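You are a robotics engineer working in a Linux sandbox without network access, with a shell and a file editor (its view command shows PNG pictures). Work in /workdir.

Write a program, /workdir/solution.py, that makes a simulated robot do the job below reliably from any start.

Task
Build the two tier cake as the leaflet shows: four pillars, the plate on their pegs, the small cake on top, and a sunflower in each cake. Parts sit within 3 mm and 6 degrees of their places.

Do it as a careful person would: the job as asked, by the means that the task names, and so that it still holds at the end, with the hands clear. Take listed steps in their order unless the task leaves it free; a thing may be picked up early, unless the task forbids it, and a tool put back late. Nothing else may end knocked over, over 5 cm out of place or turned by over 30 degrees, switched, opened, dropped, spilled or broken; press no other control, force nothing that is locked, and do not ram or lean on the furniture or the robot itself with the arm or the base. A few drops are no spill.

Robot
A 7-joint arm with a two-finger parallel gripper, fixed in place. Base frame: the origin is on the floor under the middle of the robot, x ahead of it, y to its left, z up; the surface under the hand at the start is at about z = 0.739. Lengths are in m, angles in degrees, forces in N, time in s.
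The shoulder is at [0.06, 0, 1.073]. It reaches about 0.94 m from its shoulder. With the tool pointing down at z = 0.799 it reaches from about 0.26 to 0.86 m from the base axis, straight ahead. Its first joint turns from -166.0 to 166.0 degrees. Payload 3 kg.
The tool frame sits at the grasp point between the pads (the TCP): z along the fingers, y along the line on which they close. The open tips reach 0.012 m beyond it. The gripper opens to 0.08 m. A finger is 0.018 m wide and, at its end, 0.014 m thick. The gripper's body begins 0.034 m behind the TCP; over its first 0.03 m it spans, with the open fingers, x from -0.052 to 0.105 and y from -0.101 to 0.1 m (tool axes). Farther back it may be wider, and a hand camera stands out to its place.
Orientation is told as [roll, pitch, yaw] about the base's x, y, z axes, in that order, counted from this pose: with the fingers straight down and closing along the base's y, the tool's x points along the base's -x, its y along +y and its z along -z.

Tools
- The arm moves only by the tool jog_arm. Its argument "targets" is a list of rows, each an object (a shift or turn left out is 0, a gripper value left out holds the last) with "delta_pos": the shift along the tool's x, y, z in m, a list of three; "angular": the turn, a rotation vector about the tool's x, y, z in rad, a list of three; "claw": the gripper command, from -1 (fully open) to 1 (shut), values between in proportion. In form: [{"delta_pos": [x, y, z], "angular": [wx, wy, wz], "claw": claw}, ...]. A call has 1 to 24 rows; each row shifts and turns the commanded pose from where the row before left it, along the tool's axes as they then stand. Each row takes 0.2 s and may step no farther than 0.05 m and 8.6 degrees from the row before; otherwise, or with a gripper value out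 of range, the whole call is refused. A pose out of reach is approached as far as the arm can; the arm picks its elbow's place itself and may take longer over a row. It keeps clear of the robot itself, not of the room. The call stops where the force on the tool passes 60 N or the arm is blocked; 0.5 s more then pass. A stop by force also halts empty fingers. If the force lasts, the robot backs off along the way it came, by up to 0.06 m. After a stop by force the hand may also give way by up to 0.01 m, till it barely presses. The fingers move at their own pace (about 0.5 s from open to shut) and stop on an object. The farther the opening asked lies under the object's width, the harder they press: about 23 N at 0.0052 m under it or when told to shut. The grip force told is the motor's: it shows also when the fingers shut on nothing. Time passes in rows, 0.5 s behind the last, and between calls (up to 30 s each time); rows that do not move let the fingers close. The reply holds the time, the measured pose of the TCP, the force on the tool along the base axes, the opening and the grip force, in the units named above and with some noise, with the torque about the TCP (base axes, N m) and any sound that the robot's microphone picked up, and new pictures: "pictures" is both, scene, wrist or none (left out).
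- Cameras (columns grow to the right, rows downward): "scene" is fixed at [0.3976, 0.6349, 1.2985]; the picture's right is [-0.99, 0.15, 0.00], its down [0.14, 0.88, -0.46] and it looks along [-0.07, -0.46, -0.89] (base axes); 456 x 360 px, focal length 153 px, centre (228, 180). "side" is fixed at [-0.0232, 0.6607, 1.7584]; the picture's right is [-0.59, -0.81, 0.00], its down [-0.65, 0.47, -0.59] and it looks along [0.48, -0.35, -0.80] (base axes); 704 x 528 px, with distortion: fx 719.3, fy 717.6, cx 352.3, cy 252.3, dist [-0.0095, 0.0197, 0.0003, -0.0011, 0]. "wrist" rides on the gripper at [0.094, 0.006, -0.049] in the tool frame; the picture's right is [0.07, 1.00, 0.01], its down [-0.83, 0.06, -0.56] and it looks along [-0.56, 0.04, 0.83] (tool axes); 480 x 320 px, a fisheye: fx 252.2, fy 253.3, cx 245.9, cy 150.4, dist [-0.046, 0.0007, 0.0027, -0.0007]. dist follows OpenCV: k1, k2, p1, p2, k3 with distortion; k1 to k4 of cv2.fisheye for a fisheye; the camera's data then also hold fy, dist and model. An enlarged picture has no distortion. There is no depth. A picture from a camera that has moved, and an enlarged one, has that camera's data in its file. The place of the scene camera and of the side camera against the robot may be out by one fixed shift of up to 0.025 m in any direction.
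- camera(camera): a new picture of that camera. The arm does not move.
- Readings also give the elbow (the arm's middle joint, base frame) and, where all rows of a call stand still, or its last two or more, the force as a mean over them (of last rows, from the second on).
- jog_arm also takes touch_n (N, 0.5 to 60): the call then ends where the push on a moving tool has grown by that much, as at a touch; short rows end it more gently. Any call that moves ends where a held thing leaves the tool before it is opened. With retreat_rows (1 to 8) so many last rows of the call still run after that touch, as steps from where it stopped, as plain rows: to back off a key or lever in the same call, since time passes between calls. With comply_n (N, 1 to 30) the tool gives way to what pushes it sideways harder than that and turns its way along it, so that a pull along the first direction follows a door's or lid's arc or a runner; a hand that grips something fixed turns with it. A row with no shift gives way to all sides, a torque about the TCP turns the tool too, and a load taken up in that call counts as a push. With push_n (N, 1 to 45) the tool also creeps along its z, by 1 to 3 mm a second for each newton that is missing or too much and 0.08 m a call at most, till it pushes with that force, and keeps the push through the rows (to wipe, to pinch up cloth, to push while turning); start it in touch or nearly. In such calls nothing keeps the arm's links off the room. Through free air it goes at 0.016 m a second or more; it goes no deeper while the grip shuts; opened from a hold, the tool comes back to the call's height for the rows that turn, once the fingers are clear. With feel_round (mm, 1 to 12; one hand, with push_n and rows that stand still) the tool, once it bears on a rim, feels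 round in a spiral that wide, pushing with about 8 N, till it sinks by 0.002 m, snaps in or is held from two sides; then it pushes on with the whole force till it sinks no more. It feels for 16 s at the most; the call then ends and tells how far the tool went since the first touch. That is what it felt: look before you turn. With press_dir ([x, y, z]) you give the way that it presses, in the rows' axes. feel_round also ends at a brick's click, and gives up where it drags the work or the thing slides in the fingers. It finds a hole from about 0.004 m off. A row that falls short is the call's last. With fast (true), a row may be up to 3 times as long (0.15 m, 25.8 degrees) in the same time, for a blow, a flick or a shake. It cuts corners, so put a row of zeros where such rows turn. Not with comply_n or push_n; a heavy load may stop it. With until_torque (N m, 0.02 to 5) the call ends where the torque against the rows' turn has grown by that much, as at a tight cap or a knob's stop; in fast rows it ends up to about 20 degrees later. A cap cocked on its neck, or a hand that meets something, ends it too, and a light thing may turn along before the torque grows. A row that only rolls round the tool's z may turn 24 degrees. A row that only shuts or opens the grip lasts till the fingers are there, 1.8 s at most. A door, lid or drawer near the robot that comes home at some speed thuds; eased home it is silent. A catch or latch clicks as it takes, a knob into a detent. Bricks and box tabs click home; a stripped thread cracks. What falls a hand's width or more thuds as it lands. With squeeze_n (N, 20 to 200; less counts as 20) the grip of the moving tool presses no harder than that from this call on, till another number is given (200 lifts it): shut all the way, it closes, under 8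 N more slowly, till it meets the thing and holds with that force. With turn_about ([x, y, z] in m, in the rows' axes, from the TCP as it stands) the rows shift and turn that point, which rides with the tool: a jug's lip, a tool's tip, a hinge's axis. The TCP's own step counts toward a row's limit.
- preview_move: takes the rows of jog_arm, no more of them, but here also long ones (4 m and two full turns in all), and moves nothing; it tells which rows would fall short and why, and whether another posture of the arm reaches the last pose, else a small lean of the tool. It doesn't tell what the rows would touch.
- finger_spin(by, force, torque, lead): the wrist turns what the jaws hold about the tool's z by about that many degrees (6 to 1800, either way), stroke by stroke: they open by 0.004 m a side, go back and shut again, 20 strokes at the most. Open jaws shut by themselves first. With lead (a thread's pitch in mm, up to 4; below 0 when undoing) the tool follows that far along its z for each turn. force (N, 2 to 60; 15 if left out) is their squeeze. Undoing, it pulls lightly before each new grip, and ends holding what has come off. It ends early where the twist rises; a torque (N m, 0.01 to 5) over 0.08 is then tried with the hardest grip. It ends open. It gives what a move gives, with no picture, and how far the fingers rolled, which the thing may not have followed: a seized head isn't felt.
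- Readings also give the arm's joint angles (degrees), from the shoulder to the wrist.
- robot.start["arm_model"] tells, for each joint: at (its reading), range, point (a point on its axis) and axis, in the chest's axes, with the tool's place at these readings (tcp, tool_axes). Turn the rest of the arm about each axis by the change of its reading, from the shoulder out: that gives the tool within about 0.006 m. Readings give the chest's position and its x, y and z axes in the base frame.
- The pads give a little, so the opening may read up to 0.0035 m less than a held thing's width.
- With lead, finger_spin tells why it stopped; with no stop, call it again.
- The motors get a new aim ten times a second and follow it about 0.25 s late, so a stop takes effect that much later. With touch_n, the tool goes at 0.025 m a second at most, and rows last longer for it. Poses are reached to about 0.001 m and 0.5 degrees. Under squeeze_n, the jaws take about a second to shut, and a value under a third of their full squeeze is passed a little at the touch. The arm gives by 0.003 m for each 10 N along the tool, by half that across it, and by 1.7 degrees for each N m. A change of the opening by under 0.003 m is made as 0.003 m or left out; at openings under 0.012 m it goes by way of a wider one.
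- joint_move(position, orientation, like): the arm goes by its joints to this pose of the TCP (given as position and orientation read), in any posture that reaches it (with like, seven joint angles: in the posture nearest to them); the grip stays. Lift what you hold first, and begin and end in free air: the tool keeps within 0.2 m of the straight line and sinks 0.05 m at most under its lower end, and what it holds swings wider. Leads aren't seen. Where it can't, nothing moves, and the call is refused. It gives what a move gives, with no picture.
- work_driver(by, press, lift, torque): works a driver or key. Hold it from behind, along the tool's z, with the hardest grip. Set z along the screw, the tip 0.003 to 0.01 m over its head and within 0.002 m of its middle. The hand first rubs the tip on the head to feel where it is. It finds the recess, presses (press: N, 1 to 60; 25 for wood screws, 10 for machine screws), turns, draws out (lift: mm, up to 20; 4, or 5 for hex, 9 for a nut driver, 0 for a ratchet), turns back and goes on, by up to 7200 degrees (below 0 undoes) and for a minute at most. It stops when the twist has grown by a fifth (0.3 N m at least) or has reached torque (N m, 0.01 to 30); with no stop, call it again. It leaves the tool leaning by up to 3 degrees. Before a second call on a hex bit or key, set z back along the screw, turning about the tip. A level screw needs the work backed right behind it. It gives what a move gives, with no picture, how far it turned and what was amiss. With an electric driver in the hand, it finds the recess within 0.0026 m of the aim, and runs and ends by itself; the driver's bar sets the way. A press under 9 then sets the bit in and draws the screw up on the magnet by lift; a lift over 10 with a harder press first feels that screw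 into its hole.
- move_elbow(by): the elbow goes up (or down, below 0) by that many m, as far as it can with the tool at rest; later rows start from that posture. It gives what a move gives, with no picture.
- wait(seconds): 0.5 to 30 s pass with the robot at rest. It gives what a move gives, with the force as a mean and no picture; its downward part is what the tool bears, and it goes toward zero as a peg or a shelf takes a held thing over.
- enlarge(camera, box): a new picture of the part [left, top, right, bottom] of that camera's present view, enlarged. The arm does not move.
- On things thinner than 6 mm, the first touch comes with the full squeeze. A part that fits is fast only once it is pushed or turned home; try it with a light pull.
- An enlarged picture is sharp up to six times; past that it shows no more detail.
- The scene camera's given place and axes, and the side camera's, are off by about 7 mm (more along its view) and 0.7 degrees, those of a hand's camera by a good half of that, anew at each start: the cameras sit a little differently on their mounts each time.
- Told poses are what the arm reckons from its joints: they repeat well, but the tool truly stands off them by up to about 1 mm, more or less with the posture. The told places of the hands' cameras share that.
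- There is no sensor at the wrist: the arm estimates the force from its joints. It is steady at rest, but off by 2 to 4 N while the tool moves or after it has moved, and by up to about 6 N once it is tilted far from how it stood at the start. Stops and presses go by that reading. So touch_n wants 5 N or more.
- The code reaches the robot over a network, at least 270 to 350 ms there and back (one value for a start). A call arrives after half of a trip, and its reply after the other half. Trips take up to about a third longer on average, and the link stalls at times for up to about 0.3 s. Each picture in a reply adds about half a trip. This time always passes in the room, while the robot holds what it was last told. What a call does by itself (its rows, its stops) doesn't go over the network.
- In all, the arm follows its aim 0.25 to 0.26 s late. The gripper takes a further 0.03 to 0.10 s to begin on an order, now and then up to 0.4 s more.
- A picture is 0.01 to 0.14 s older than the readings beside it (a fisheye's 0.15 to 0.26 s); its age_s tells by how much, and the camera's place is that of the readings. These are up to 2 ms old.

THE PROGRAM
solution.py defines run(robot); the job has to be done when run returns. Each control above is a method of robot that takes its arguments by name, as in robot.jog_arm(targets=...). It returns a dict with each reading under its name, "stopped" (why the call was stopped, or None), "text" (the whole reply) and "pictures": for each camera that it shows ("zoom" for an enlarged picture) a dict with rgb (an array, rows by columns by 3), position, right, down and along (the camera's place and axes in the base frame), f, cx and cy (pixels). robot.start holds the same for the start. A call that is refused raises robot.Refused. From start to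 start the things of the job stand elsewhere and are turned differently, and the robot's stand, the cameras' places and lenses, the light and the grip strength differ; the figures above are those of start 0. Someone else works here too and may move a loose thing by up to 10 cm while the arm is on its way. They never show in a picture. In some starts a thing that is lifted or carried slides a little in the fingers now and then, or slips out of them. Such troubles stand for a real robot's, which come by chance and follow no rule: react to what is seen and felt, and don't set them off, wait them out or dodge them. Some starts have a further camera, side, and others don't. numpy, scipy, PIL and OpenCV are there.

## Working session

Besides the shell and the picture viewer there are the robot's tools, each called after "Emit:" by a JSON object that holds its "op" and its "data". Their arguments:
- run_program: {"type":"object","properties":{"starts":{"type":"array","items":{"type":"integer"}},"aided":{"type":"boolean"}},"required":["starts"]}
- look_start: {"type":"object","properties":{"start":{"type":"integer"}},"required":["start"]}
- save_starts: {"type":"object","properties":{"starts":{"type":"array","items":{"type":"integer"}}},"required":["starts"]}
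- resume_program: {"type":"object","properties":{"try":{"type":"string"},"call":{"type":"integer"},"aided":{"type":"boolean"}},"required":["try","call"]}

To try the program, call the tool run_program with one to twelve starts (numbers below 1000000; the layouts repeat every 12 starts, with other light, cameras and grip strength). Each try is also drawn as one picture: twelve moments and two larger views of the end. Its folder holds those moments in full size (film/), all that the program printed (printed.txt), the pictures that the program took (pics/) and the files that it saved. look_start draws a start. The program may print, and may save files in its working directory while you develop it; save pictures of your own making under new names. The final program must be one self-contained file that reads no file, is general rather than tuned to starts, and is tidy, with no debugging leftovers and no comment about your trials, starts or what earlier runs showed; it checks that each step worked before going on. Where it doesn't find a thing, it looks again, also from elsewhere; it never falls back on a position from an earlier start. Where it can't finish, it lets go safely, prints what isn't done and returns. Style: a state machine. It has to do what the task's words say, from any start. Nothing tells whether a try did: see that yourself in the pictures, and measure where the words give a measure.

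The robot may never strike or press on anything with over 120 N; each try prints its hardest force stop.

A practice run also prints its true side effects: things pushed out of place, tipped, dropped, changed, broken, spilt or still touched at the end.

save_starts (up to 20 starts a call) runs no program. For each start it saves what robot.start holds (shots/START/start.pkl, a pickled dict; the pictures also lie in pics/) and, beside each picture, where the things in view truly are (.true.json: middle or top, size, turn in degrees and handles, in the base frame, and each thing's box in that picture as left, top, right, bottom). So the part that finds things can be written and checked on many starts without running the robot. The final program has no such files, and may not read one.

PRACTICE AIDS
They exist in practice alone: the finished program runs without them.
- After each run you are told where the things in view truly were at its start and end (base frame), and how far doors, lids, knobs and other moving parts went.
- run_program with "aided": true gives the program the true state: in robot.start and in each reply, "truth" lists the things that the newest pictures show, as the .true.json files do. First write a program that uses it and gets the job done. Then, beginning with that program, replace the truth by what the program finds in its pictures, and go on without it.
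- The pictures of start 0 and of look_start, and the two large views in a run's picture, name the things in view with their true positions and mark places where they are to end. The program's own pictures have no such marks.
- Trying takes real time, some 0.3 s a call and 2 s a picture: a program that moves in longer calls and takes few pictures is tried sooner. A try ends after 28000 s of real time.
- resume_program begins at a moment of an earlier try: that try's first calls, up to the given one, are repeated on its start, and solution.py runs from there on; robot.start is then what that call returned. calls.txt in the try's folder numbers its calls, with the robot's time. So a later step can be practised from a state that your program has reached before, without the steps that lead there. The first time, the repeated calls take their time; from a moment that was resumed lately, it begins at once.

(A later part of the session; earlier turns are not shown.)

```bash
cd /workdir && cat src/03*.py src/04*.py
```

```text
# ---------------------------------------------------------------------------------- outline fits

class View:
    """A picture of the wrist camera, with the pose from which it was taken."""

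    def __init__(self, picture, mount, bracket):
        axes = np.array([picture["right"], picture["down"], picture["along"]], float).T
        self.told = Pose(picture["position"], Rotation.from_matrix(axes).as_matrix())
        self.pose = self.told @ mount
        self.tool = self.told @ bracket.inverse()
        self.lens = Lens(picture)
        self.rgb = np.asarray(picture["rgb"], np.float32)
        self.free = np.zeros(self.rgb.shape[:2], np.uint8)
        self.free[3:-3, 3:-3] = 1
        self.squash = 0.0       # by what share a soft thing shows narrower than it is
        self.jaws = self.tool   # the frame along whose y it is squashed
        self.cache = {}

    def pixels(self, points):
        squashed = points - self.squash * self.jaws.inward(points)[..., 1:2] * self.jaws.R[:, 1]
        return self.lens.pixels(self.pose.inward(squashed))

    def screen(self, hull):
        """Leaves out what a convex body hides."""
        ahead = hull[unit(self.pose.inward(hull))[:, 2] > 0.1]
        if len(ahead) > 2:
            cv2.fillConvexPoly(self.free, cv2.convexHull(self.pixels(ahead).astype(np.int32)), 0)

    def at(self, image, pixels):
        rows, columns = self.free.shape
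        whole = np.rint(pixels).astype(int)
        return image[whole[..., 1].clip(0, rows - 1), whole[..., 0].clip(0, columns - 1)]

    def tint(self, name):
        if name not in self.cache:
            smooth = cv2.GaussianBlur(self.rgb, (0, 0), 0.8)
            self.cache[name] = TINTS[name](*np.moveaxis(np.log(smooth + 40), 2, 0))
        return self.cache[name]

    def slopes(self, name, blur):
        """The height of the tint's steps along the columns and the rows."""
        if (name, blur) not in self.cache:
            down, right = np.gradient(cv2.GaussianBlur(self.tint(name), (0, 0), blur))
            self.cache[name, blur] = np.dstack([right, down]) * (2.5 * blur * self.free[..., None])
        return self.cache[name, blur]


class Lens:
    def __init__(self, picture):
        self.focal = np.array([picture["f"], picture.get("fy") or picture["f"]], float)
        self.centre = np.array([picture["cx"], picture["cy"]]) - 0.5
        self.fisheye = picture["dist"] if picture.get("model") == "fisheye" else None
        self.size = np.array(np.shape(picture["rgb"])[1::-1])

    def pixels(self, points):
        if self.fisheye is None:
            return self.centre + self.focal * points[..., :2] / np.maximum(points[..., 2:], 1e-3)
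        angle = np.minimum(np.arctan2(norm(points[..., :2]), points[..., 2]), 1.4)
        bent = angle * np.polyval([*self.fisheye[::-1], 1], angle ** 2)
        return self.centre + self.focal * unit(points[..., :2]) * bent[..., None]


class Trace:
    """The outline of one solid as it should show in one view."""
    CONTRAST = 0.12

    def __init__(self, solid, pose, scale, view):
        points, normals = solid.outline(pose.inward(view.pose.p) / scale)
        self.solid, self.view = solid, view
        self.points, self.normals = pose.outward(points * scale), normals @ pose.R.T
        self.pixels = view.pixels(self.points)
        self.per_mm = view.pixels(self.points + MM * self.normals) - self.pixels

    def votes(self, shifts, blur):
        """How much of the outline meets an edge, for each shift in the picture."""
        blur = max(1, round(blur * (1 + self.solid.rough / 2)))
        slopes = self.view.at(self.view.slopes(self.solid.tint, blur), self.pixels[::2] + shifts[:, None])
        normals = unit(self.per_mm[::2])
        across = -(slopes * normals).sum(2)
        across = np.maximum(across, -self.solid.contrary * across)
        along = slopes[..., 0] * normals[:, 1] - slopes[..., 1] * normals[:, 0]
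        return np.tanh(np.maximum(across - abs(along), 0) / (3 * self.CONTRAST)).sum(1)

    def find_edges(self, shift, window):
        """Notes how far outside each visible point the edge lies (mm), and how sure it is."""
        seen = self.view.at(self.view.free, self.pixels + shift) > 0
        self.points, self.normals = self.points[seen], self.normals[seen]
        self.pixels, self.per_mm = self.pixels[seen], self.per_mm[seen]
        self.misses = self.sure = np.zeros(0)
        if not seen.any():
            return self
        step = 0.5 / norm(self.per_mm).mean()
        half = int((window + self.solid.rough) / step) + 2
        offsets = np.arange(-half - 8, half + 9) * step
        probes = (self.pixels + shift)[:, None] + self.per_mm[:, None] * offsets[:, None]
        tints = ndimage.map_coordinates(self.view.tint(self.solid.tint),
                                        [probes[..., 1], probes[..., 0]], order=1, mode="nearest")
        fall = -10 * ndimage.gaussian_filter1d(tints, 2.5, order=1)[:, 7:-7]
        fall = np.maximum(fall, -self.solid.contrary * fall)
        rows, peak = np.arange(len(fall)), fall[:, 1:-1].argmax(1) + 1
        before, top, after = fall[rows, peak - 1], fall[rows, peak], fall[rows, peak + 1]
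        between = np.clip(0.5 * (after - before) / (2 * top - before - after + 1e-9), -1, 1)
        self.misses = (peak - 1 - half + between) * step + self.per_mm @ shift / norm(self.per_mm) ** 2
        self.sure = np.clip(top / self.CONTRAST - 0.3, 0, 1) * (top >= np.maximum(before, after))
        return self

    def jacobian(self, frame):
        """How far (mm) the points move outward as the thing shifts (mm) and turns (degrees)."""
        normals = self.normals @ frame.R
        return np.hstack([normals, np.cross(frame.inward(self.points), normals) * DEG / MM])


def nudged(pose, frame, step):
    """The pose after a shift (mm) and turn (degrees) in the given frame."""
    return frame @ Pose(step[:3] * MM, rotation(step[3:6] * DEG)) @ frame.inverse() @ pose


def best_shift(shape, pose, scale, view, within):
    """The shift in the picture, up to so many mm, at which the outline fits best, and its score."""
    per_mm = view.lens.focal[0] * MM / max(view.pose.inward(pose.p)[2], 0.05)
    step = max(0.8, within / 14)
    offsets = np.arange(-(within // step), within // step + 1) * step * per_mm
    shifts = np.stack(np.meshgrid(offsets, offsets), axis=-1).reshape(-1, 2)
    traces = [Trace(solid, pose, scale, view) for solid in shape]
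    votes = sum(trace.votes(shifts, 0.7 * step * per_mm) for trace in traces)
    return shifts[votes.argmax()], 2 * votes.max() / sum(len(trace.points) + 1 for trace in traces)


def robust_step(traces, jacobian, drift, spread, window):
    """One least squares step that ignores stray edges; each kind of outline may show a bit fat."""
    profiles = list(dict.fromkeys(trace.solid.profile for trace in traces))
    kinds = np.concatenate([np.full(len(t.misses), profiles.index(t.solid.profile)) for t in traces])
    rough = np.concatenate([np.full(len(t.misses), t.solid.rough) for t in traces])
    misses = np.concatenate([trace.misses for trace in traces])
    weights = np.concatenate([trace.sure for trace in traces]) / (0.4 + 0.4 * rough) ** 2
    rows = np.hstack([jacobian, np.eye(len(profiles))[kinds]])
    stiffness = np.r_[spread, np.full(len(profiles), 0.15)] ** -2.0
    pull = stiffness * np.r_[drift, np.zeros(len(profiles))]
    trust = 1.0
    for softness in (2, 1, 0.5, 0.3, 0.2, 0.2, 0.2, 0.2):
        weighted = rows.T * (weights * trust)
        step = np.linalg.solve(weighted @ rows + np.diag(stiffness), weighted @ misses - pull)
        trust = 1 / (1 + ((misses - rows @ step) / (softness * window + rough)) ** 2)
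    return step[:len(drift)]


@dataclass
class Fit:
    pose: Pose
    quality: float   # the share of the visible outline that lies on an edge
    traces: list

    @property
    def error(self):
        return np.minimum(abs(np.concatenate([[1.0]] + [trace.misses for trace in self.traces])), 0.6).mean()


def agreement(traces):
    hits = sum((t.sure * (abs(t.misses) < 0.6 + t.solid.rough)).sum() for t in traces)
    return hits / (sum(len(trace.misses) for trace in traces) + 5)


def fit(shape, scale, guesses, views, spread, within, frame=None):
    """Fits a shape to the views, starting from the most promising of the guessed poses.

    spread: how far the pose may lie off the guess (mm and degrees), in the axes of frame.
    within: how far (mm) to search for the outline in each view.
    Of several views each may slip a little, since the arm does not know its pose exactly.
    """
    starts = [(guess, [best_shift(shape, guess, scale, view, within) for view in views])
              for guess in guesses]
    starts.sort(key=lambda start: -sum(score for _, score in start[1]))
    spread = np.r_[spread, np.full(3 * len(views), 0.6 if len(views) > 1 else 0.01)]
    fits = []
    for pose, found in starts[:3]:
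        shifts, drift = [shift for shift, _ in found], np.zeros(len(spread))
        pivot = frame or Pose(pose.p)
        for window in (2.5, 2.0, 1.5, 1.0, 0.8, None):
            traces = [Trace(solid, pose.shifted(slip * MM), scale, view).find_edges(shift, window or 2.0)
                      for view, shift, slip in zip(views, shifts, drift[6:].reshape(-1, 3)) for solid in shape]
            if window:
                jacobian = np.vstack([np.c_[t.jacobian(pivot), np.kron([t.view is v for v in views], t.normals)]
                                      for t in traces])
                step = robust_step(traces, jacobian, drift, spread, window)
                pose, drift, shifts = nudged(pose, pivot, step), drift + step, np.zeros((len(views), 2))
        fits.append(Fit(pose, agreement(traces), traces))
    return max(fits, key=lambda one: one.quality)


def calibrate(views, cake, scale, mount):
    """Finds the large cake's pose, the kit's scale and the camera's error on its bracket together."""
    shifts = [best_shift(LARGE_CAKE, cake, scale, view, 10)[0] for view in views]
    spread = [50, 50, 15, 0.1, 0.1, 20, 3, 3, 7, 0.5, 0.5, 0.5, 4]
    for window in (3.0, 2.5, 2.0, 1.5, 1.0, 0.8, 0.8):
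        traces = [Trace(solid, cake, scale, view).find_edges(shift, window)
                  for view, shift in zip(views, shifts) for solid in LARGE_CAKE]
        pivot = Pose(cake.p)
        jacobian = np.vstack([np.c_[t.jacobian(pivot), -t.jacobian(t.view.pose),
                                    ((t.points - cake.p) * t.normals).sum(1) / MM / 100] for t in traces])
        drift = np.r_[0, 0, 0, swing(UP, cake.axis) / DEG,
                      mount.p / MM, rotation_vector(mount.R) / DEG, 100 * (scale - 1)]
        step = robust_step(traces, jacobian, drift, spread, window)
        cake, mount = nudged(cake, pivot, step), mount @ nudged(Pose(), Pose(), step[6:])
        scale, shifts = scale * (1 + step[12] / 100), np.zeros((len(views), 2))
        for view in views:
            view.pose = view.told @ mount
    traces = [Trace(solid, cake, scale, view).find_edges(np.zeros(2), 2.0)
              for view in views for solid in LARGE_CAKE]
    return Fit(cake, agreement(traces), traces), scale, mount


def turned_to_marks(pose, scale, views, tint, count, rings):
    """The pose, turned about its axis so that x points at one of so many evenly spaced marks."""
    samples = 720 // count
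    points = pose.outward(np.array([r * circle(count * samples) + z * UP for r, z in rings]) * MM * scale)
    tints = np.array([view.at(view.tint(tint), view.pixels(points)) for view in views])
    folded = ndimage.gaussian_filter1d(tints.reshape(-1, samples).mean(0), 7, mode="wrap")
    return pose @ Pose(R=yaw(2 * np.pi * folded.argmax() / (count * samples)))


def measured_icing(pose, scale, view):
    """The small cake's icing, with each strand at the angle at which it shows."""
    rings = np.array([r * circle(1440) + z * UP for r, z in ICING.profile[-3:]])
    tints = view.at(view.tint(ICING.tint), view.pixels(pose.outward(rings * MM * scale)))
    iced = tints > (np.percentile(tints, 30) + np.percentile(tints, 85)) / 2
    share = ndimage.gaussian_filter1d(iced.mean(0), 18, mode="wrap")
    peaks = (share == ndimage.maximum_filter1d(share, 120, mode="wrap")) & (share > 0.3)
    return replace(ICING, angles=tuple(np.flatnonzero(peaks) * 2 * np.pi / len(share)))


# -------------------------------------------------------------------------------- rough finding

def ramp(value, low, high):
    return np.clip((value - low) / (high - low), 0, 1)


def colour_maps(view):
    """How much each pixel looks like each stuff; the hand's own fingers tell what white is."""
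    fingers = view.rgb[3:-3, 3:-3][view.free[3:-3, 3:-3] == 0]
    balanced = view.rgb * 180 / np.percentile(fingers, 75, axis=0)
    r, g, b = np.moveaxis(cv2.GaussianBlur(balanced.astype(np.float32), (0, 0), 0.6), 2, 0)
    warm = (r - b) / (r + b + 20)
    cloth = ndimage.minimum_filter(ndimage.uniform_filter(warm, 5), 41)
    light = r / np.median(r[warm < np.percentile(warm[b > 90], 30)])
    pale = ramp(warm - cloth, 0.035, 0.07) * ramp(warm, 0.14, 0.09) * ramp(light, 0.85, 1.1)
    return {
        "sponge": ramp(warm, 0.3, 0.42) * ramp(g / (r + 5), 0.4, 0.5),
        "velvet": ramp((r - g) / (r + g + 20), 0.2, 0.3) * ramp((r + b - 2 * g) / (r + 20), 0.1, 0.25),
        "petal": ramp((g - b) / (g + 20), 0.42, 0.55) * ramp(g, 50, 80) * ramp(r - g, -10, 5),
        "stick": ndimage.grey_opening(pale, 3),
        "bare": ramp(warm, -0.02, -0.06),
        "thing": ramp(warm, 0.0, 0.04) * ramp(light, 0.75, 0.95),
        "print": ndimage.grey_closing(ramp(ndimage.black_tophat(np.log(g + 20), 11), 0.1, 0.25), 15),
        "white": TINTS["white"](*np.log(np.array([r, g, b]) + 40)),
    }


class Chart:
    """Top views of the table, made from a sweep of plain pictures, and the things that they show."""
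    CELL = 3 * MM
    CORNER = np.array([-0.36, -0.93])
    SIZE = (460, 620)

    def __init__(self, views, table, scale):
        self.views, self.table, self.scale = views, table, scale
        self.maps = [colour_maps(view) for view in views]
        self.xy = self.CORNER + np.moveaxis(np.indices(self.SIZE), 0, 2) * self.CELL
        self.area = self.within(SHOULDER, 0.98)     # where things are looked for
        self.fixtures = np.full(self.SIZE, table)   # how high the blocks and the leaflet stand
        self.clearings = []                         # the middles of bare patches of the table

    def cells(self, points):
        cells = np.rint((points[:, :2] - self.CORNER) / self.CELL).astype(np.int32)
        return cells.clip(0, np.array(self.SIZE, np.int32) - 1)

    def within(self, point, radius):
        return norm(self.xy - point[:2]) < radius

    def layers(self, stuff, height):
        """For each view, what it shows at that height over the table, and where it sees at all."""
        points = np.dstack([self.xy, np.full(self.SIZE, self.table + height)])
        for view, maps in zip(self.views, self.maps):
            pixels = view.pixels(points).astype(np.float32)
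            seen = cv2.remap(view.free, pixels, None, cv2.INTER_NEAREST)
            yield (cv2.remap(maps[stuff], pixels, None, cv2.INTER_LINEAR),
                   seen * ramp(norm(points - view.pose.p), 0.95, 0.6))

    @staticmethod
    def merged(layers):
        values, weights = (np.array(column) for column in zip(*layers))
        return ((values * weights).sum(0) / (weights.sum(0) + 0.3)).astype(np.float32)

    def level(self, stuff, height):
        return self.merged(self.layers(stuff, height))

    def ring_mean(self, image, inner, outer):
        half = int(outer * self.scale / self.CELL)
        radii = norm(np.indices((2 * half + 1,) * 2).T - half) * self.CELL / self.scale
        ring = (radii >= inner) & (radii <= outer)
        return cv2.filter2D(image, -1, ring / ring.sum())

    def peaks(self, scores, least, apart, most):
        """The best places in {height: score}, the best first."""
        heights, stack = list(scores), np.array(list(scores.values()))
        best, found = stack.max(0) * self.area, []
        while best.max() > least and len(found) < most:
            row, column = np.unravel_index(best.argmax(), self.SIZE)
            found.append(np.r_[self.xy[row, column], self.table + heights[stack[:, row, column].argmax()]])
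            best[self.within(found[-1], apart)] = 0
        return found

    def blobs(self, stuff, heights, ring, around):
        levels = {height: self.level(stuff, height) for height in heights}
        return {height: self.ring_mean(level, *ring) - self.ring_mean(level, *around)
                for height, level in levels.items()}

    def large_cakes(self):
        return self.peaks(self.blobs("sponge", [0.03], (0, 0.125), (0.15, 0.17)), 0.25, 0.2, 1)

    def small_cakes(self):
        return self.peaks(self.blobs("velvet", [0.03, 0.06], (0, 0.056), (0.062, 0.075)), 0.06, 0.1, 2)

    def plates(self):
        layers = []
        for white, seen in self.layers("white", 0.005):
            steps = []
            for way in circle(24)[:, :2] * self.scale / self.CELL:
                inside, rim, outside = (np.roll(white, np.rint(-way * radius).astype(int), (0, 1))
                                        for radius in (0.045, 0.072, 0.085))
                steps.append(ramp(np.minimum(inside, rim) - outside, 0.0, 0.12))
            layers.append((np.mean(steps, axis=0), ndimage.minimum_filter(seen, 40)))
        return self.peaks({0.005: self.merged(layers)}, 0.6, 0.1, 2)

    def flowers(self):
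        found = []
        for _ in range(3):
            scores = self.blobs("petal", [0.028, 0.042, 0.075], (0.018, 0.04), (0.046, 0.06))
            scores[0.042] *= 1.15
            for middle in self.peaks(scores, 0.08, 0.1, 1):
                self.set_aside(middle + 0.052 * self.scale * circle(24))
                found.append(middle)
        return found

    def flowers_on(self, cake):
        scores = self.blobs("petal", [0.06, 0.095, 0.13], (0.02, 0.04), (0, 0.014))
        return self.peaks({z: score * self.within(cake, 0.16) for z, score in scores.items()}, 0.25, 0.06, 3)

    def pillars(self):
        """The standing ones, then the lying ones."""
        levels = [self.level("stick", height * self.scale) for height in (0.04, 0.07, 0.1)]
        score = np.cbrt(np.prod([self.ring_mean(level, 0, 0.007) for level in levels], axis=0))
        standing = self.peaks({0.068: score - self.ring_mean(score, 0.016, 0.024)}, 0.25, 0.038, 5)
        for middle in standing:
            self.set_aside(np.vstack([middle + 0.016 * circle(12) + z * UP for z in (-0.035, 0.035)]))
        return standing + self.peaks(self.blobs("stick", [0.01], (0, 0.03), (0.045, 0.06)), 0.12, 0.05, 4)

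    def bare_patches(self, cake):
        room = ndimage.distance_transform_edt(self.level("bare", 0.0) > 0.4) * self.CELL
        return self.peaks({0.0: room * self.within(SHOULDER, 0.68) * self.within(cake, 0.5)}, 0.06, 0.06, 8)

    def leaflet(self):
        """The middle of the leaflet's front edge: a straight border with print behind it."""
        printed = self.level("print", 0.0)
        covered = np.maximum(printed, self.level("thing", 0.0))
        offsets = np.moveaxis(np.indices((171, 171)) - 85, 0, 2) * self.CELL
        options = []
        for heading in np.arange(-120, 120, 5) * DEG:
            depth, side = np.moveaxis(offsets @ yaw(heading)[:2, :2], 2, 0)
            sheet = (abs(depth - 0.08) < 0.07) * (abs(side) < 0.2)
            border = np.sign(depth) * (abs(depth) < 0.03) * (abs(side) < 0.2)
            score = (cv2.filter2D(printed, -1, sheet / sheet.sum())
                     * cv2.filter2D(covered, -1, border / abs(border).sum()))
            options.append((score.max(), heading, *self.xy.reshape(-1, 2)[score.argmax()]))
        _, heading, x, y = max(options)
        return Pose((x, y, self.table), yaw(heading))

    def set_aside(self, hull):
        """Takes a thing that has been found out of all views."""
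        for view in self.views:
            view.screen(hull)

    def raised(self, heights, hull):
        """The heights, with a convex body stood among them in five terraces."""
        for z in np.linspace(hull[:, 2].min(), hull[:, 2].max(), 6)[:-1]:
            mask = np.zeros(self.SIZE, np.uint8)
            cv2.fillConvexPoly(mask, cv2.convexHull(self.cells(hull[hull[:, 2] >= z])[:, ::-1]), 1)
            heights = np.maximum(heights, mask * (z + np.ptp(hull[:, 2]) / 5))
        return heights

    def loose_parts(self, cake):
        """Rough middles of the flowers, pillars, plate and small cake; also charts the rest."""
        self.area &= self.within(cake, 0.74)
        self.clearings = self.bare_patches(cake)
        plates, small_cakes, on_cake = self.plates(), self.small_cakes(), self.flowers_on(cake)
        self.set_aside(cake + LARGE_CAKE_BODY.hull() * self.scale * (1.05, 1.05, 1))
        for middle in plates[:1] + small_cakes[:1]:
            self.set_aside(np.r_[middle[:2], max(middle[2] - 0.03, self.table)] + 0.088 * self.scale * circle(24))
        leaflet = self.leaflet().outward(LEAFLET)
        self.set_aside(leaflet)
        flowers = self.flowers() + on_cake
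        blocks = ndimage.grey_opening(self.level("thing", 0.035) > 0.45, 5)
        self.fixtures = self.raised(self.table + 0.045 * blocks, leaflet)
        return flowers, self.pillars(), plates, small_cakes
```

```bash
cd /workdir && cat src/05*.py src/06*.py
```

```text
# ---------------------------------------------------------------------------------- arm and eye

def stance(pose):
    """A tool pose as bearing, reach, height, lean (two values) and twist of the wrist."""
    attitude = yaw(-bearing(pose.p)) @ pose.R @ FINGERS_DOWN
    lean = swing(UP, attitude[:, 2])
    twist = Pose(R=rotation(-lean) @ attitude).heading
    return np.r_[bearing(pose.p), reach(pose.p), pose.p[2], lean[:2], wrap(twist - 45 * DEG) + 45 * DEG]


def from_stance(angle, radius, z, lean_x=0.0, lean_y=0.0, twist=0.0):
    return Pose(polar(angle, radius, z),
                yaw(angle) @ rotation([lean_x, lean_y, 0]) @ yaw(twist) @ FINGERS_DOWN)


def wrist(tool):
    """Where the forearm ends."""
    return tool.outward(np.r_[0.088 * unit(tool.inward(SHOULDER)[:2]), -0.207])


def stretch(tool):
    """How far the wrist is from the shoulder; the arm is straight at 0.719 m."""
    return norm(wrist(tool) - SHOULDER)


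def back_bend(tool):
    """How far the hand is bent up from the forearm; past 35 degrees the elbow has to swing aside."""
    length = stretch(tool)
    slope = (np.arcsin((wrist(tool) - SHOULDER)[2] / length) - 12 * DEG
             - np.arccos(min(1, (length ** 2 + FOREARM ** 2 - UPPER_ARM ** 2) / (2 * FOREARM * length))))
    return np.arcsin(tool.axis @ yaw(bearing(wrist(tool))) @ (-np.sin(slope), 0, np.cos(slope)))


def route(start, goal, height, stride):
    """Poses, one a row, that lead up to a height, round the robot and down to the goal."""
    first, last = stance(start), stance(goal)
    raised = [np.r_[end[:2], max(height, end[2]), end[3:]] for end in (first, last)]
    for corner, end in zip(raised, (start, goal)):
        corner[1] -= max(0, stretch(from_stance(*corner)) - max(0.7, stretch(end)))
    stances = [first]
    for a, b in zip([first, *raised], [*raised, last]):
        change = b - a
        length = np.hypot(change[0] * max(a[1], b[1]), norm(change[1:3]))
        lean = max(norm(a[3:5]), norm(b[3:5]))
        turn = abs(change[0] + change[5]) + norm(change[3:5]) + abs(change[0]) * lean
        count = int(np.ceil(max(length, 0.31 * turn) / stride - 1e-6))
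        stances += list(np.linspace(a, b, count + 1)[1:])
    eased = ndimage.uniform_filter1d(np.array(stances + [last] * 2), 3, axis=0, mode="nearest")
    return [from_stance(*one) for one in eased]


def line(start, goal, step):
    turn = rotation_vector(start.R.T @ goal.R)
    count = int(max(norm(goal.p - start.p) / step, norm(turn) / (5 * DEG))) + 1
    return [Pose(start.p + share * (goal.p - start.p), start.R @ rotation(share * turn))
            for share in np.arange(1, count + 1) / count]


class Arm:
    ROW_TIME = 0.2
    PAD_GIVE = 0.13 * MM   # for each newton
    JAW_STEP = 3.2 * MM    # the jaws make no smaller move

    def __init__(self, robot):
        self.robot = robot
        self.note(robot.start)

    def note(self, reply):
        turned = Rotation.from_euler("xyz", reply["orientation"], degrees=True).as_matrix()
        self.pose = Pose(reply["position"], turned @ FINGERS_DOWN)
        self.force = np.array(reply["wrist_force"], float)
        self.gap, self.squeeze = reply["finger_gap"], reply["gripper_force"]
        self.joints = reply["joint angles"]
        return reply.get("stopped")

    def rows(self, path):
        steps = [a.inverse() @ b for a, b in zip([self.pose] + path, path)]
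        return [{"delta_pos": step.p.tolist(), "angular": rotation_vector(step.R).tolist()}
                for step in steps]

    def can_follow(self, path):
        thinned = path[::-(len(path) // 24 + 1)][::-1]
        try:
            return "fall short" not in self.robot.preview_move(targets=self.rows(thinned))["text"]
        except self.robot.Refused:
            return False

    def follow(self, path, **options):
        """Moves through the poses; returns why it was stopped, if it was."""
        for _ in range(6):
            rows = self.rows(path)
            stops = (self.note(self.robot.jog_arm(targets=rows[first:first + 24], **options))
                     for first in range(0, len(rows), 24))
            stopped = next(filter(None, stops), None)
            if not (stopped and "left the tool" in stopped and self.holds()):
                break
            nearest = np.argmin([norm(pose.outward(0.1 * X) - self.pose.outward(0.1 * X)) for pose in path])
            path = line(self.pose, path[nearest], 0.01) + path[nearest + 1:]
        return stopped

    def slide(self, goal, speed, **options):
        return self.follow(line(self.pose, goal, speed * self.ROW_TIME), **options)

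    def settle(self, goal, point=np.zeros(3), within=0.3 * MM):
        """Nudges the sticking joints until a point that rides with the tool stands over its goal."""
        for attempt in range(10):
            lack = goal.outward(point) - self.pose.outward(point)
            if norm(lack * (1, 1, 0.3)) < within * (1 + attempt / 8):
                break
            aim = self.pose.shifted(lack)
            self.follow([aim.shifted(1.5 * MM * UP), aim, aim, aim])

    def raise_elbow(self):
        """Brings back an elbow that has wandered off to one side; the tool stays where it is."""
        if abs(self.joints[2]) > 20:
            angles = Rotation.from_matrix(self.pose.R @ FINGERS_DOWN).as_euler("xyz", degrees=True)
            like = [min(bearing(self.pose.p) / DEG, 95), self.joints[1], 0, *self.joints[3:]]
            with suppress(self.robot.Refused):
                self.note(self.robot.joint_move(position=self.pose.p.tolist(), orientation=angles.tolist(),
                                                like=[float(angle) for angle in like]))

    def rest(self):
        self.note(self.robot.wait(seconds=0.5))

    def set_gap(self, gap):
        """Sends the jaws to that gap, at their gentle pace, and waits until they stand."""
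        rows = [{"claw": float(np.clip(1 - gap / 0.04, -1, 1))}] + [{"delta_pos": [0, 0, 0]}] * 2
        for _ in range(3):
            self.note(self.robot.jog_arm(targets=rows, squeeze_n=20))
            if self.gap > gap - self.JAW_STEP:
                break
        for _ in range(4):
            before = self.gap
            self.rest()
            if abs(self.gap - before) < 0.3 * MM:
                break

    def close_on(self, gap, force):
        """Closes to that gap, and a step or two further if the thing is too soft to bear that force."""
        for _ in range(3):
            self.set_gap(gap)
            if self.squeeze > 0.8 * force:
                break
            gap = max(self.JAW_STEP, gap - max(self.JAW_STEP, 0.95 * MM * (force - self.squeeze)))

    def holds(self):
        """Whether something still presses on the pads; a light grip may read as none for a moment."""
        for _ in range(2):
            if self.squeeze < 0.9:
                self.rest()
        return self.squeeze >= 0.9


class Eye:
    """The wrist camera."""

    def __init__(self, robot, arm):
        self.robot, self.arm = robot, arm
        view = View(robot.camera(camera="wrist")["pictures"]["wrist"], Pose(), Pose())
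        self.lens = view.lens
        self.bracket = arm.pose.inverse() @ view.told   # where the camera is said to sit on the tool
        self.mount = Pose()                             # how it truly sits against that

    def pixels(self, tool, points):
        return self.lens.pixels((tool @ self.bracket @ self.mount).inward(points))

    def look(self, points=None, margin=0.0):
        """A picture, enlarged to the given points and a margin (m) round them where they allow it."""
        self.arm.rest()
        box = None
        if points is not None:
            around = points[:, None] + margin * np.vstack([np.eye(3), -np.eye(3)])
            pixels = self.pixels(self.arm.pose, around.reshape(-1, 3)).clip(0, self.lens.size)
            side = max(int(np.ptp(pixels, axis=0).max()), 80)
            if side < self.lens.size[1]:
                corner = np.clip((pixels.min(0) + pixels.max(0) - side) // 2, 0, self.lens.size - side)
                box = [int(value) for value in (*corner, *(corner + side))]
        if box:
            picture = self.robot.enlarge(camera="wrist", box=box)["pictures"]["zoom"]
        else:
            picture = self.robot.camera(camera="wrist")["pictures"]["wrist"]
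        view = View(picture, self.mount, self.bracket)
        for hull in finger_hulls(self.arm.gap):
            view.screen(view.tool.outward(hull))
        return view


# ------------------------------------------------------------------------------ parts and grips

@dataclass(frozen=True, eq=False)
class Kind:
    """A kind of part, how to see it and how to hold it; sizes are nominal."""
    name: str
    shape: tuple
    round_shape: tuple    # for searching: it looks the same however it is turned about its axis
    height: float
    middle: float         # the height of what the chart shows of it
    tilts: tuple          # by about how many degrees it may lie tilted when it has fallen
    width: float          # where it is held
    slack: float          # how much wider the jaws open
    pinch: float          # how far under the width they are sent at first
    force: float          # with how much it is to be held
    tips: float           # how high the finger tips stand on the part
    press: float          # how far past its seat it is lowered; a squeezed ring won't pass its post
    aside: float = 0.0    # how far from its axis the grip is
    roll: float = 0.0     # by how much the outer finger of such a grip is rolled downward
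    leans: tuple = (0,)   # by how many degrees the hand may lean against its axis
    marks: tuple = ()     # what tells its turn: tint, count, and the rings that they lie on
    turns: int = 24       # in how many ways round it may be seated
    play: tuple = (0.01, 1.5, 1.5, 2, 3, 2)   # how far it shifts in the hand; x is the line of sight

    @property
    def soft(self):
        return self.force < 10

    def hull(self, pose, scale):
        return pose.outward(np.vstack([solid.hull() for solid in self.shape]) * scale)

    def pivot(self, pose, scale):
        return Pose(pose.outward(self.middle * scale * UP))

    def close_shape(self, pose, scale, view):
        """Its shape with the details that tell its tilt in the hand."""
        if self is SMALL_CAKE:
            return self.shape + (measured_icing(pose, scale, view),)
        return {FLOWER: self.shape + (STEM,), PILLAR: WHOLE_PILLAR + (PILLAR_TOP,)}.get(self, self.shape)


FLOWER = Kind("sunflower", FLOWER_SHAPE, ROUND_FLOWER, height=51.3 * MM, middle=42 * MM, tilts=(23, 47, 68),
              width=34.2 * MM, slack=12 * MM, pinch=5.3 * MM, force=3.1, tips=43.1 * MM, press=-0.5 * MM,
              leans=(0, 12, 22, 30, 37, 44, 52, 60, 68), marks=("yellow", 11, ((42, 41.5), (43, 41.5))))
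OVERTURNED = Kind("overturned sunflower", placed(FLOWER_BACK + FLOWER_SHAPE[1:], FACE_DOWN),
                  placed(FLOWER_BACK + ROUND_FLOWER[1:], FACE_DOWN), height=51.3 * MM, middle=10 * MM,
                  tilts=(23, 47, 68), width=8 * MM, slack=16 * MM, pinch=4 * MM, force=10, tips=31 * MM,
                  press=0.0, leans=(30, 37, 44, 52, 60, 68), marks=("yellow", 11, ((42, 10), (43, 10))))
PILLAR = Kind("pillar", PILLAR_SHAPE, WHOLE_PILLAR, height=97.6 * MM, middle=62 * MM, tilts=(65, 90, 115),
              width=20 * MM, slack=14 * MM, pinch=5 * MM, force=12, tips=77 * MM, press=1.5 * MM,
              leans=(0, 20, 40, 55, 70, 90))
PLATE = Kind("plate", PLATE_SHAPE, PLATE_RIM, height=37.5 * MM, middle=5 * MM, tilts=(15, 30),
             width=20.5 * MM, slack=16 * MM, pinch=6 * MM, force=12, tips=17 * MM, press=1.5 * MM,
             leans=(0, 12, 22), marks=("dark", 4, ((62, 6), (64, 6))), turns=4,
             play=(1, 1.5, 1.5, 2, 3, 2))
SMALL_CAKE = Kind("small cake", SMALL_CAKE_SHAPE, SMALL_CAKE_SHAPE, height=56 * MM, middle=30 * MM,
                  tilts=(15, 30), width=51 * MM, slack=8.4 * MM, pinch=2.5 * MM, force=7.0, tips=18 * MM,
                  press=-31.5 * MM, aside=36.8 * MM, roll=15 * DEG, play=(2, 1.5, 3, 4, 5, 3),
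                  marks=("white", 12, ((30, 55), (38, 53), (46, 48))), turns=12)


@dataclass(frozen=True, eq=False)
class Step:
    """A step of the leaflet."""
    name: str
    kind: Kind
    seat: np.ndarray   # where the part's foot belongs, from the top of the large cake's tube
    depth: float       # how far it slides into or onto what takes it


LOWER_STEPS = (
    Step("sunflower in the large cake", FLOWER, -32.5 * MM * UP, 33 * MM),
    *(Step(f"{name} pillar", PILLAR, PEG_CIRCLE[k] - 32.4 * MM * UP, 33 * MM)
      for name, k in (("far", 0), ("left", 1), ("right", 3), ("near", 2))))
PLATE_STEP = Step("plate on the pillars", PLATE, 59 * MM * UP, 6.5 * MM)
CAKE_STEP = Step("small cake on the plate", SMALL_CAKE, 65 * MM * UP, 31.5 * MM)
STEPS = (*LOWER_STEPS, PLATE_STEP, CAKE_STEP, Step("sunflower in the small cake", FLOWER, 89 * MM * UP, 8 * MM))

HAND = np.vstack([lattice((-52, -101, -100), (38, 101, -34), 15),
                  lattice((38, -25, -85), (115, 35, -34), 15),
                  lattice((-50, -50, -290), (50, 50, -100), 30)]) * MM
WRIST = 0.06 * unit(lattice((-1, -1, -1), (1, 1, 1), 1.5))


def grips(kind, part, scale, table):
    """The tool poses that hold a part, each with how far the hand leans against its axis."""
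    fingers = np.vstack(finger_hulls(kind.width))
    if part.tilt > 70 * DEG:
        uphill = part.R.T @ UP
        headings = np.arctan2(uphill[1], uphill[0]) + np.array([0, np.pi])
    else:
        headings = np.arange(0, 360, 15) * DEG
    for lean, side in product(np.unique(np.outer(kind.leans, (-1, 1))) * DEG, (1, -1) if kind.aside else (0,)):
        attitude = rotation(lean * Y - side * kind.roll * X) @ FINGERS_DOWN
        if kind in (PILLAR, OVERTURNED):
            grasp = (kind.tips * scale + 12 * MM) * UP
        else:
            corner = np.array([9 * np.sign(-lean), 0, 12]) * MM
            along = corner * (min(1, abs(lean) / (40 * DEG)), 0, 1)
            grasp = (-(attitude @ along)[0], side * kind.aside * scale, kind.tips * scale - (attitude @ corner)[2])
        for heading in headings:
            tool = part @ Pose(R=yaw(heading)) @ Pose(grasp, attitude)
            lowest = tool.outward(fingers)[:, 2].min()
            yield tool.shifted(max(0, table + 1 * MM - lowest) * UP), abs(lean)


def laying_down(held, scale):
    """The lowest tool pose, from a point on the table, that lays an overturned flower on its side."""
    tipped = swing(UP, FINGERS_DOWN @ held.axis)
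    tool = Pose(R=rotation(105 * DEG * unit(tipped) - tipped) @ FINGERS_DOWN)
    flower = OVERTURNED.hull(tool @ held, scale)
    lowest = np.vstack([flower, tool.outward(HAND)])[:, 2].min()
    return tool.shifted(-np.r_[flower.mean(0)[:2] / 2, lowest - 2 * MM])


def fit_part(kind, scale, guess, views, spread, within, frame=None):
    """Fits a part that stands free; a grip may have left a soft one a little oval."""
    fits = [fit(kind.shape, scale, [guess], views, spread, within, frame)]
    if kind.soft and fits[0].quality < 0.75:
        for share, angle in product((0.03, 0.06, 0.09), range(0, 180, 30)):
            for view in views:
                view.squash, view.jaws = share, guess @ Pose(R=yaw(angle * DEG))
            fits.append(fit(kind.shape, scale, [guess], views, spread, within, frame))
        for view in views:
            view.squash = 0.0
    return max(fits, key=lambda one: one.quality + 0.08 * (one is fits[0]))


def fit_loose(wanted, scale, middle, views):
    """Fits a part that may lie any way round its rough middle; gives its kind as it lies, and the fit."""
    fits = []
    for kind, fallen in product((wanted, OVERTURNED) if wanted is FLOWER else (wanted,), (False, True)):
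        guesses = [middle.shifted(-kind.middle * scale * UP)]
        if fallen:
            guesses = [nudged(guesses[0], middle, np.r_[0, 0, 0, tilt * way])
                       for tilt in kind.tilts for way in circle(min(36, 4 + tilt // 2))]
        pose = fit(kind.round_shape, scale, guesses, views, [20, 20, 20, 8, 8, 5], 24, middle).pose
        if kind.marks:
            pose = turned_to_marks(pose, scale, views, *kind.marks)
        fits.append((kind, fit_part(kind, scale, pose, views, [5, 5, 5, 5, 5, 2], 1, middle)))
        if fits[-1][1].quality > 0.8:
            break
    return max(fits, key=lambda one: one[1].quality)


def fit_held(kind, shape, scale, held, view, gap):
    """Fits a part that is squeezed to that gap; it may have slid or swivelled between the pads."""
    pads = view.tool @ Pose(8 * MM * UP)
    sight = pads @ Pose(R=rotation(swing(X, unit(pads.inward(view.pose.p)))))
    squashes = 1 - gap / (kind.width * scale) + np.linspace(-0.03, 0.045, 6) if kind.soft else [0.0]
    fits = []
    for swivels in ([0], np.arange(-30, 31, 5)):
        guesses = [nudged(view.tool @ held, pads, np.r_[0, 0, 0, swivel * Y]) for swivel in swivels]
        for view.squash in squashes:
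            fits.append(fit(shape, scale, guesses, [view], kind.play, 7, sight))
        found = min(fits, key=lambda one: one.error)
        if found.quality > 0.7:
            break
    unmoved = found if kind.soft else fit(shape, scale, [view.tool @ held], [view], [0.1] * 6, 0, sight)
    return unmoved if unmoved.error < found.error + 0.02 else found


def strain(tool):
    """How awkward a tool pose is for the arm."""
    _, _, _, lean_x, lean_y, twist = stance(tool)
    if stretch(tool) > 0.7185 or abs(twist - 45 * DEG) > 150 * DEG:
        return np.inf
    return (6 * ramp(stretch(tool), 0.69, 0.7185) ** 2 + 0.2 * abs(twist) + lean_x ** 2 + 0.5 * lean_y ** 2
            + ramp(abs(twist - 45 * DEG), 135 * DEG, 150 * DEG) + 12 * ramp(back_bend(tool), 0, 35 * DEG) ** 2)


class Terrain:
    """How high things stand over each cell of a chart."""
    MARGINS = (0.0, 0.009, 0.018, 0.03)

    def __init__(self, chart, hulls):
        self.chart = chart
        heights = reduce(chart.raised, hulls, chart.fixtures)
        self.grown = [ndimage.maximum_filter(heights, 1 + 2 * round(margin / chart.CELL))
                      for margin in self.MARGINS]

    def room(self, points):
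        """About how far the points keep from everything, up to the widest margin."""
        cells = tuple(self.chart.cells(points).T)
        over = [points[:, 2] - heights[cells] for heights in self.grown]
        return min(self.MARGINS[-1], *(np.maximum(gap, margin).min()
                                       for gap, margin in zip(over, (-np.inf, *self.MARGINS))))

    def crowding(self, tool, gap):
        hand = self.room(np.vstack([tool.outward(HAND), wrist(tool) + WRIST]))
        fingers = self.room(tool.outward(np.vstack(finger_hulls(gap))))
        return 10 * (1 - hand / self.MARGINS[-1]) ** 2 + 3 * ramp(fingers, 0, -0.03)
```

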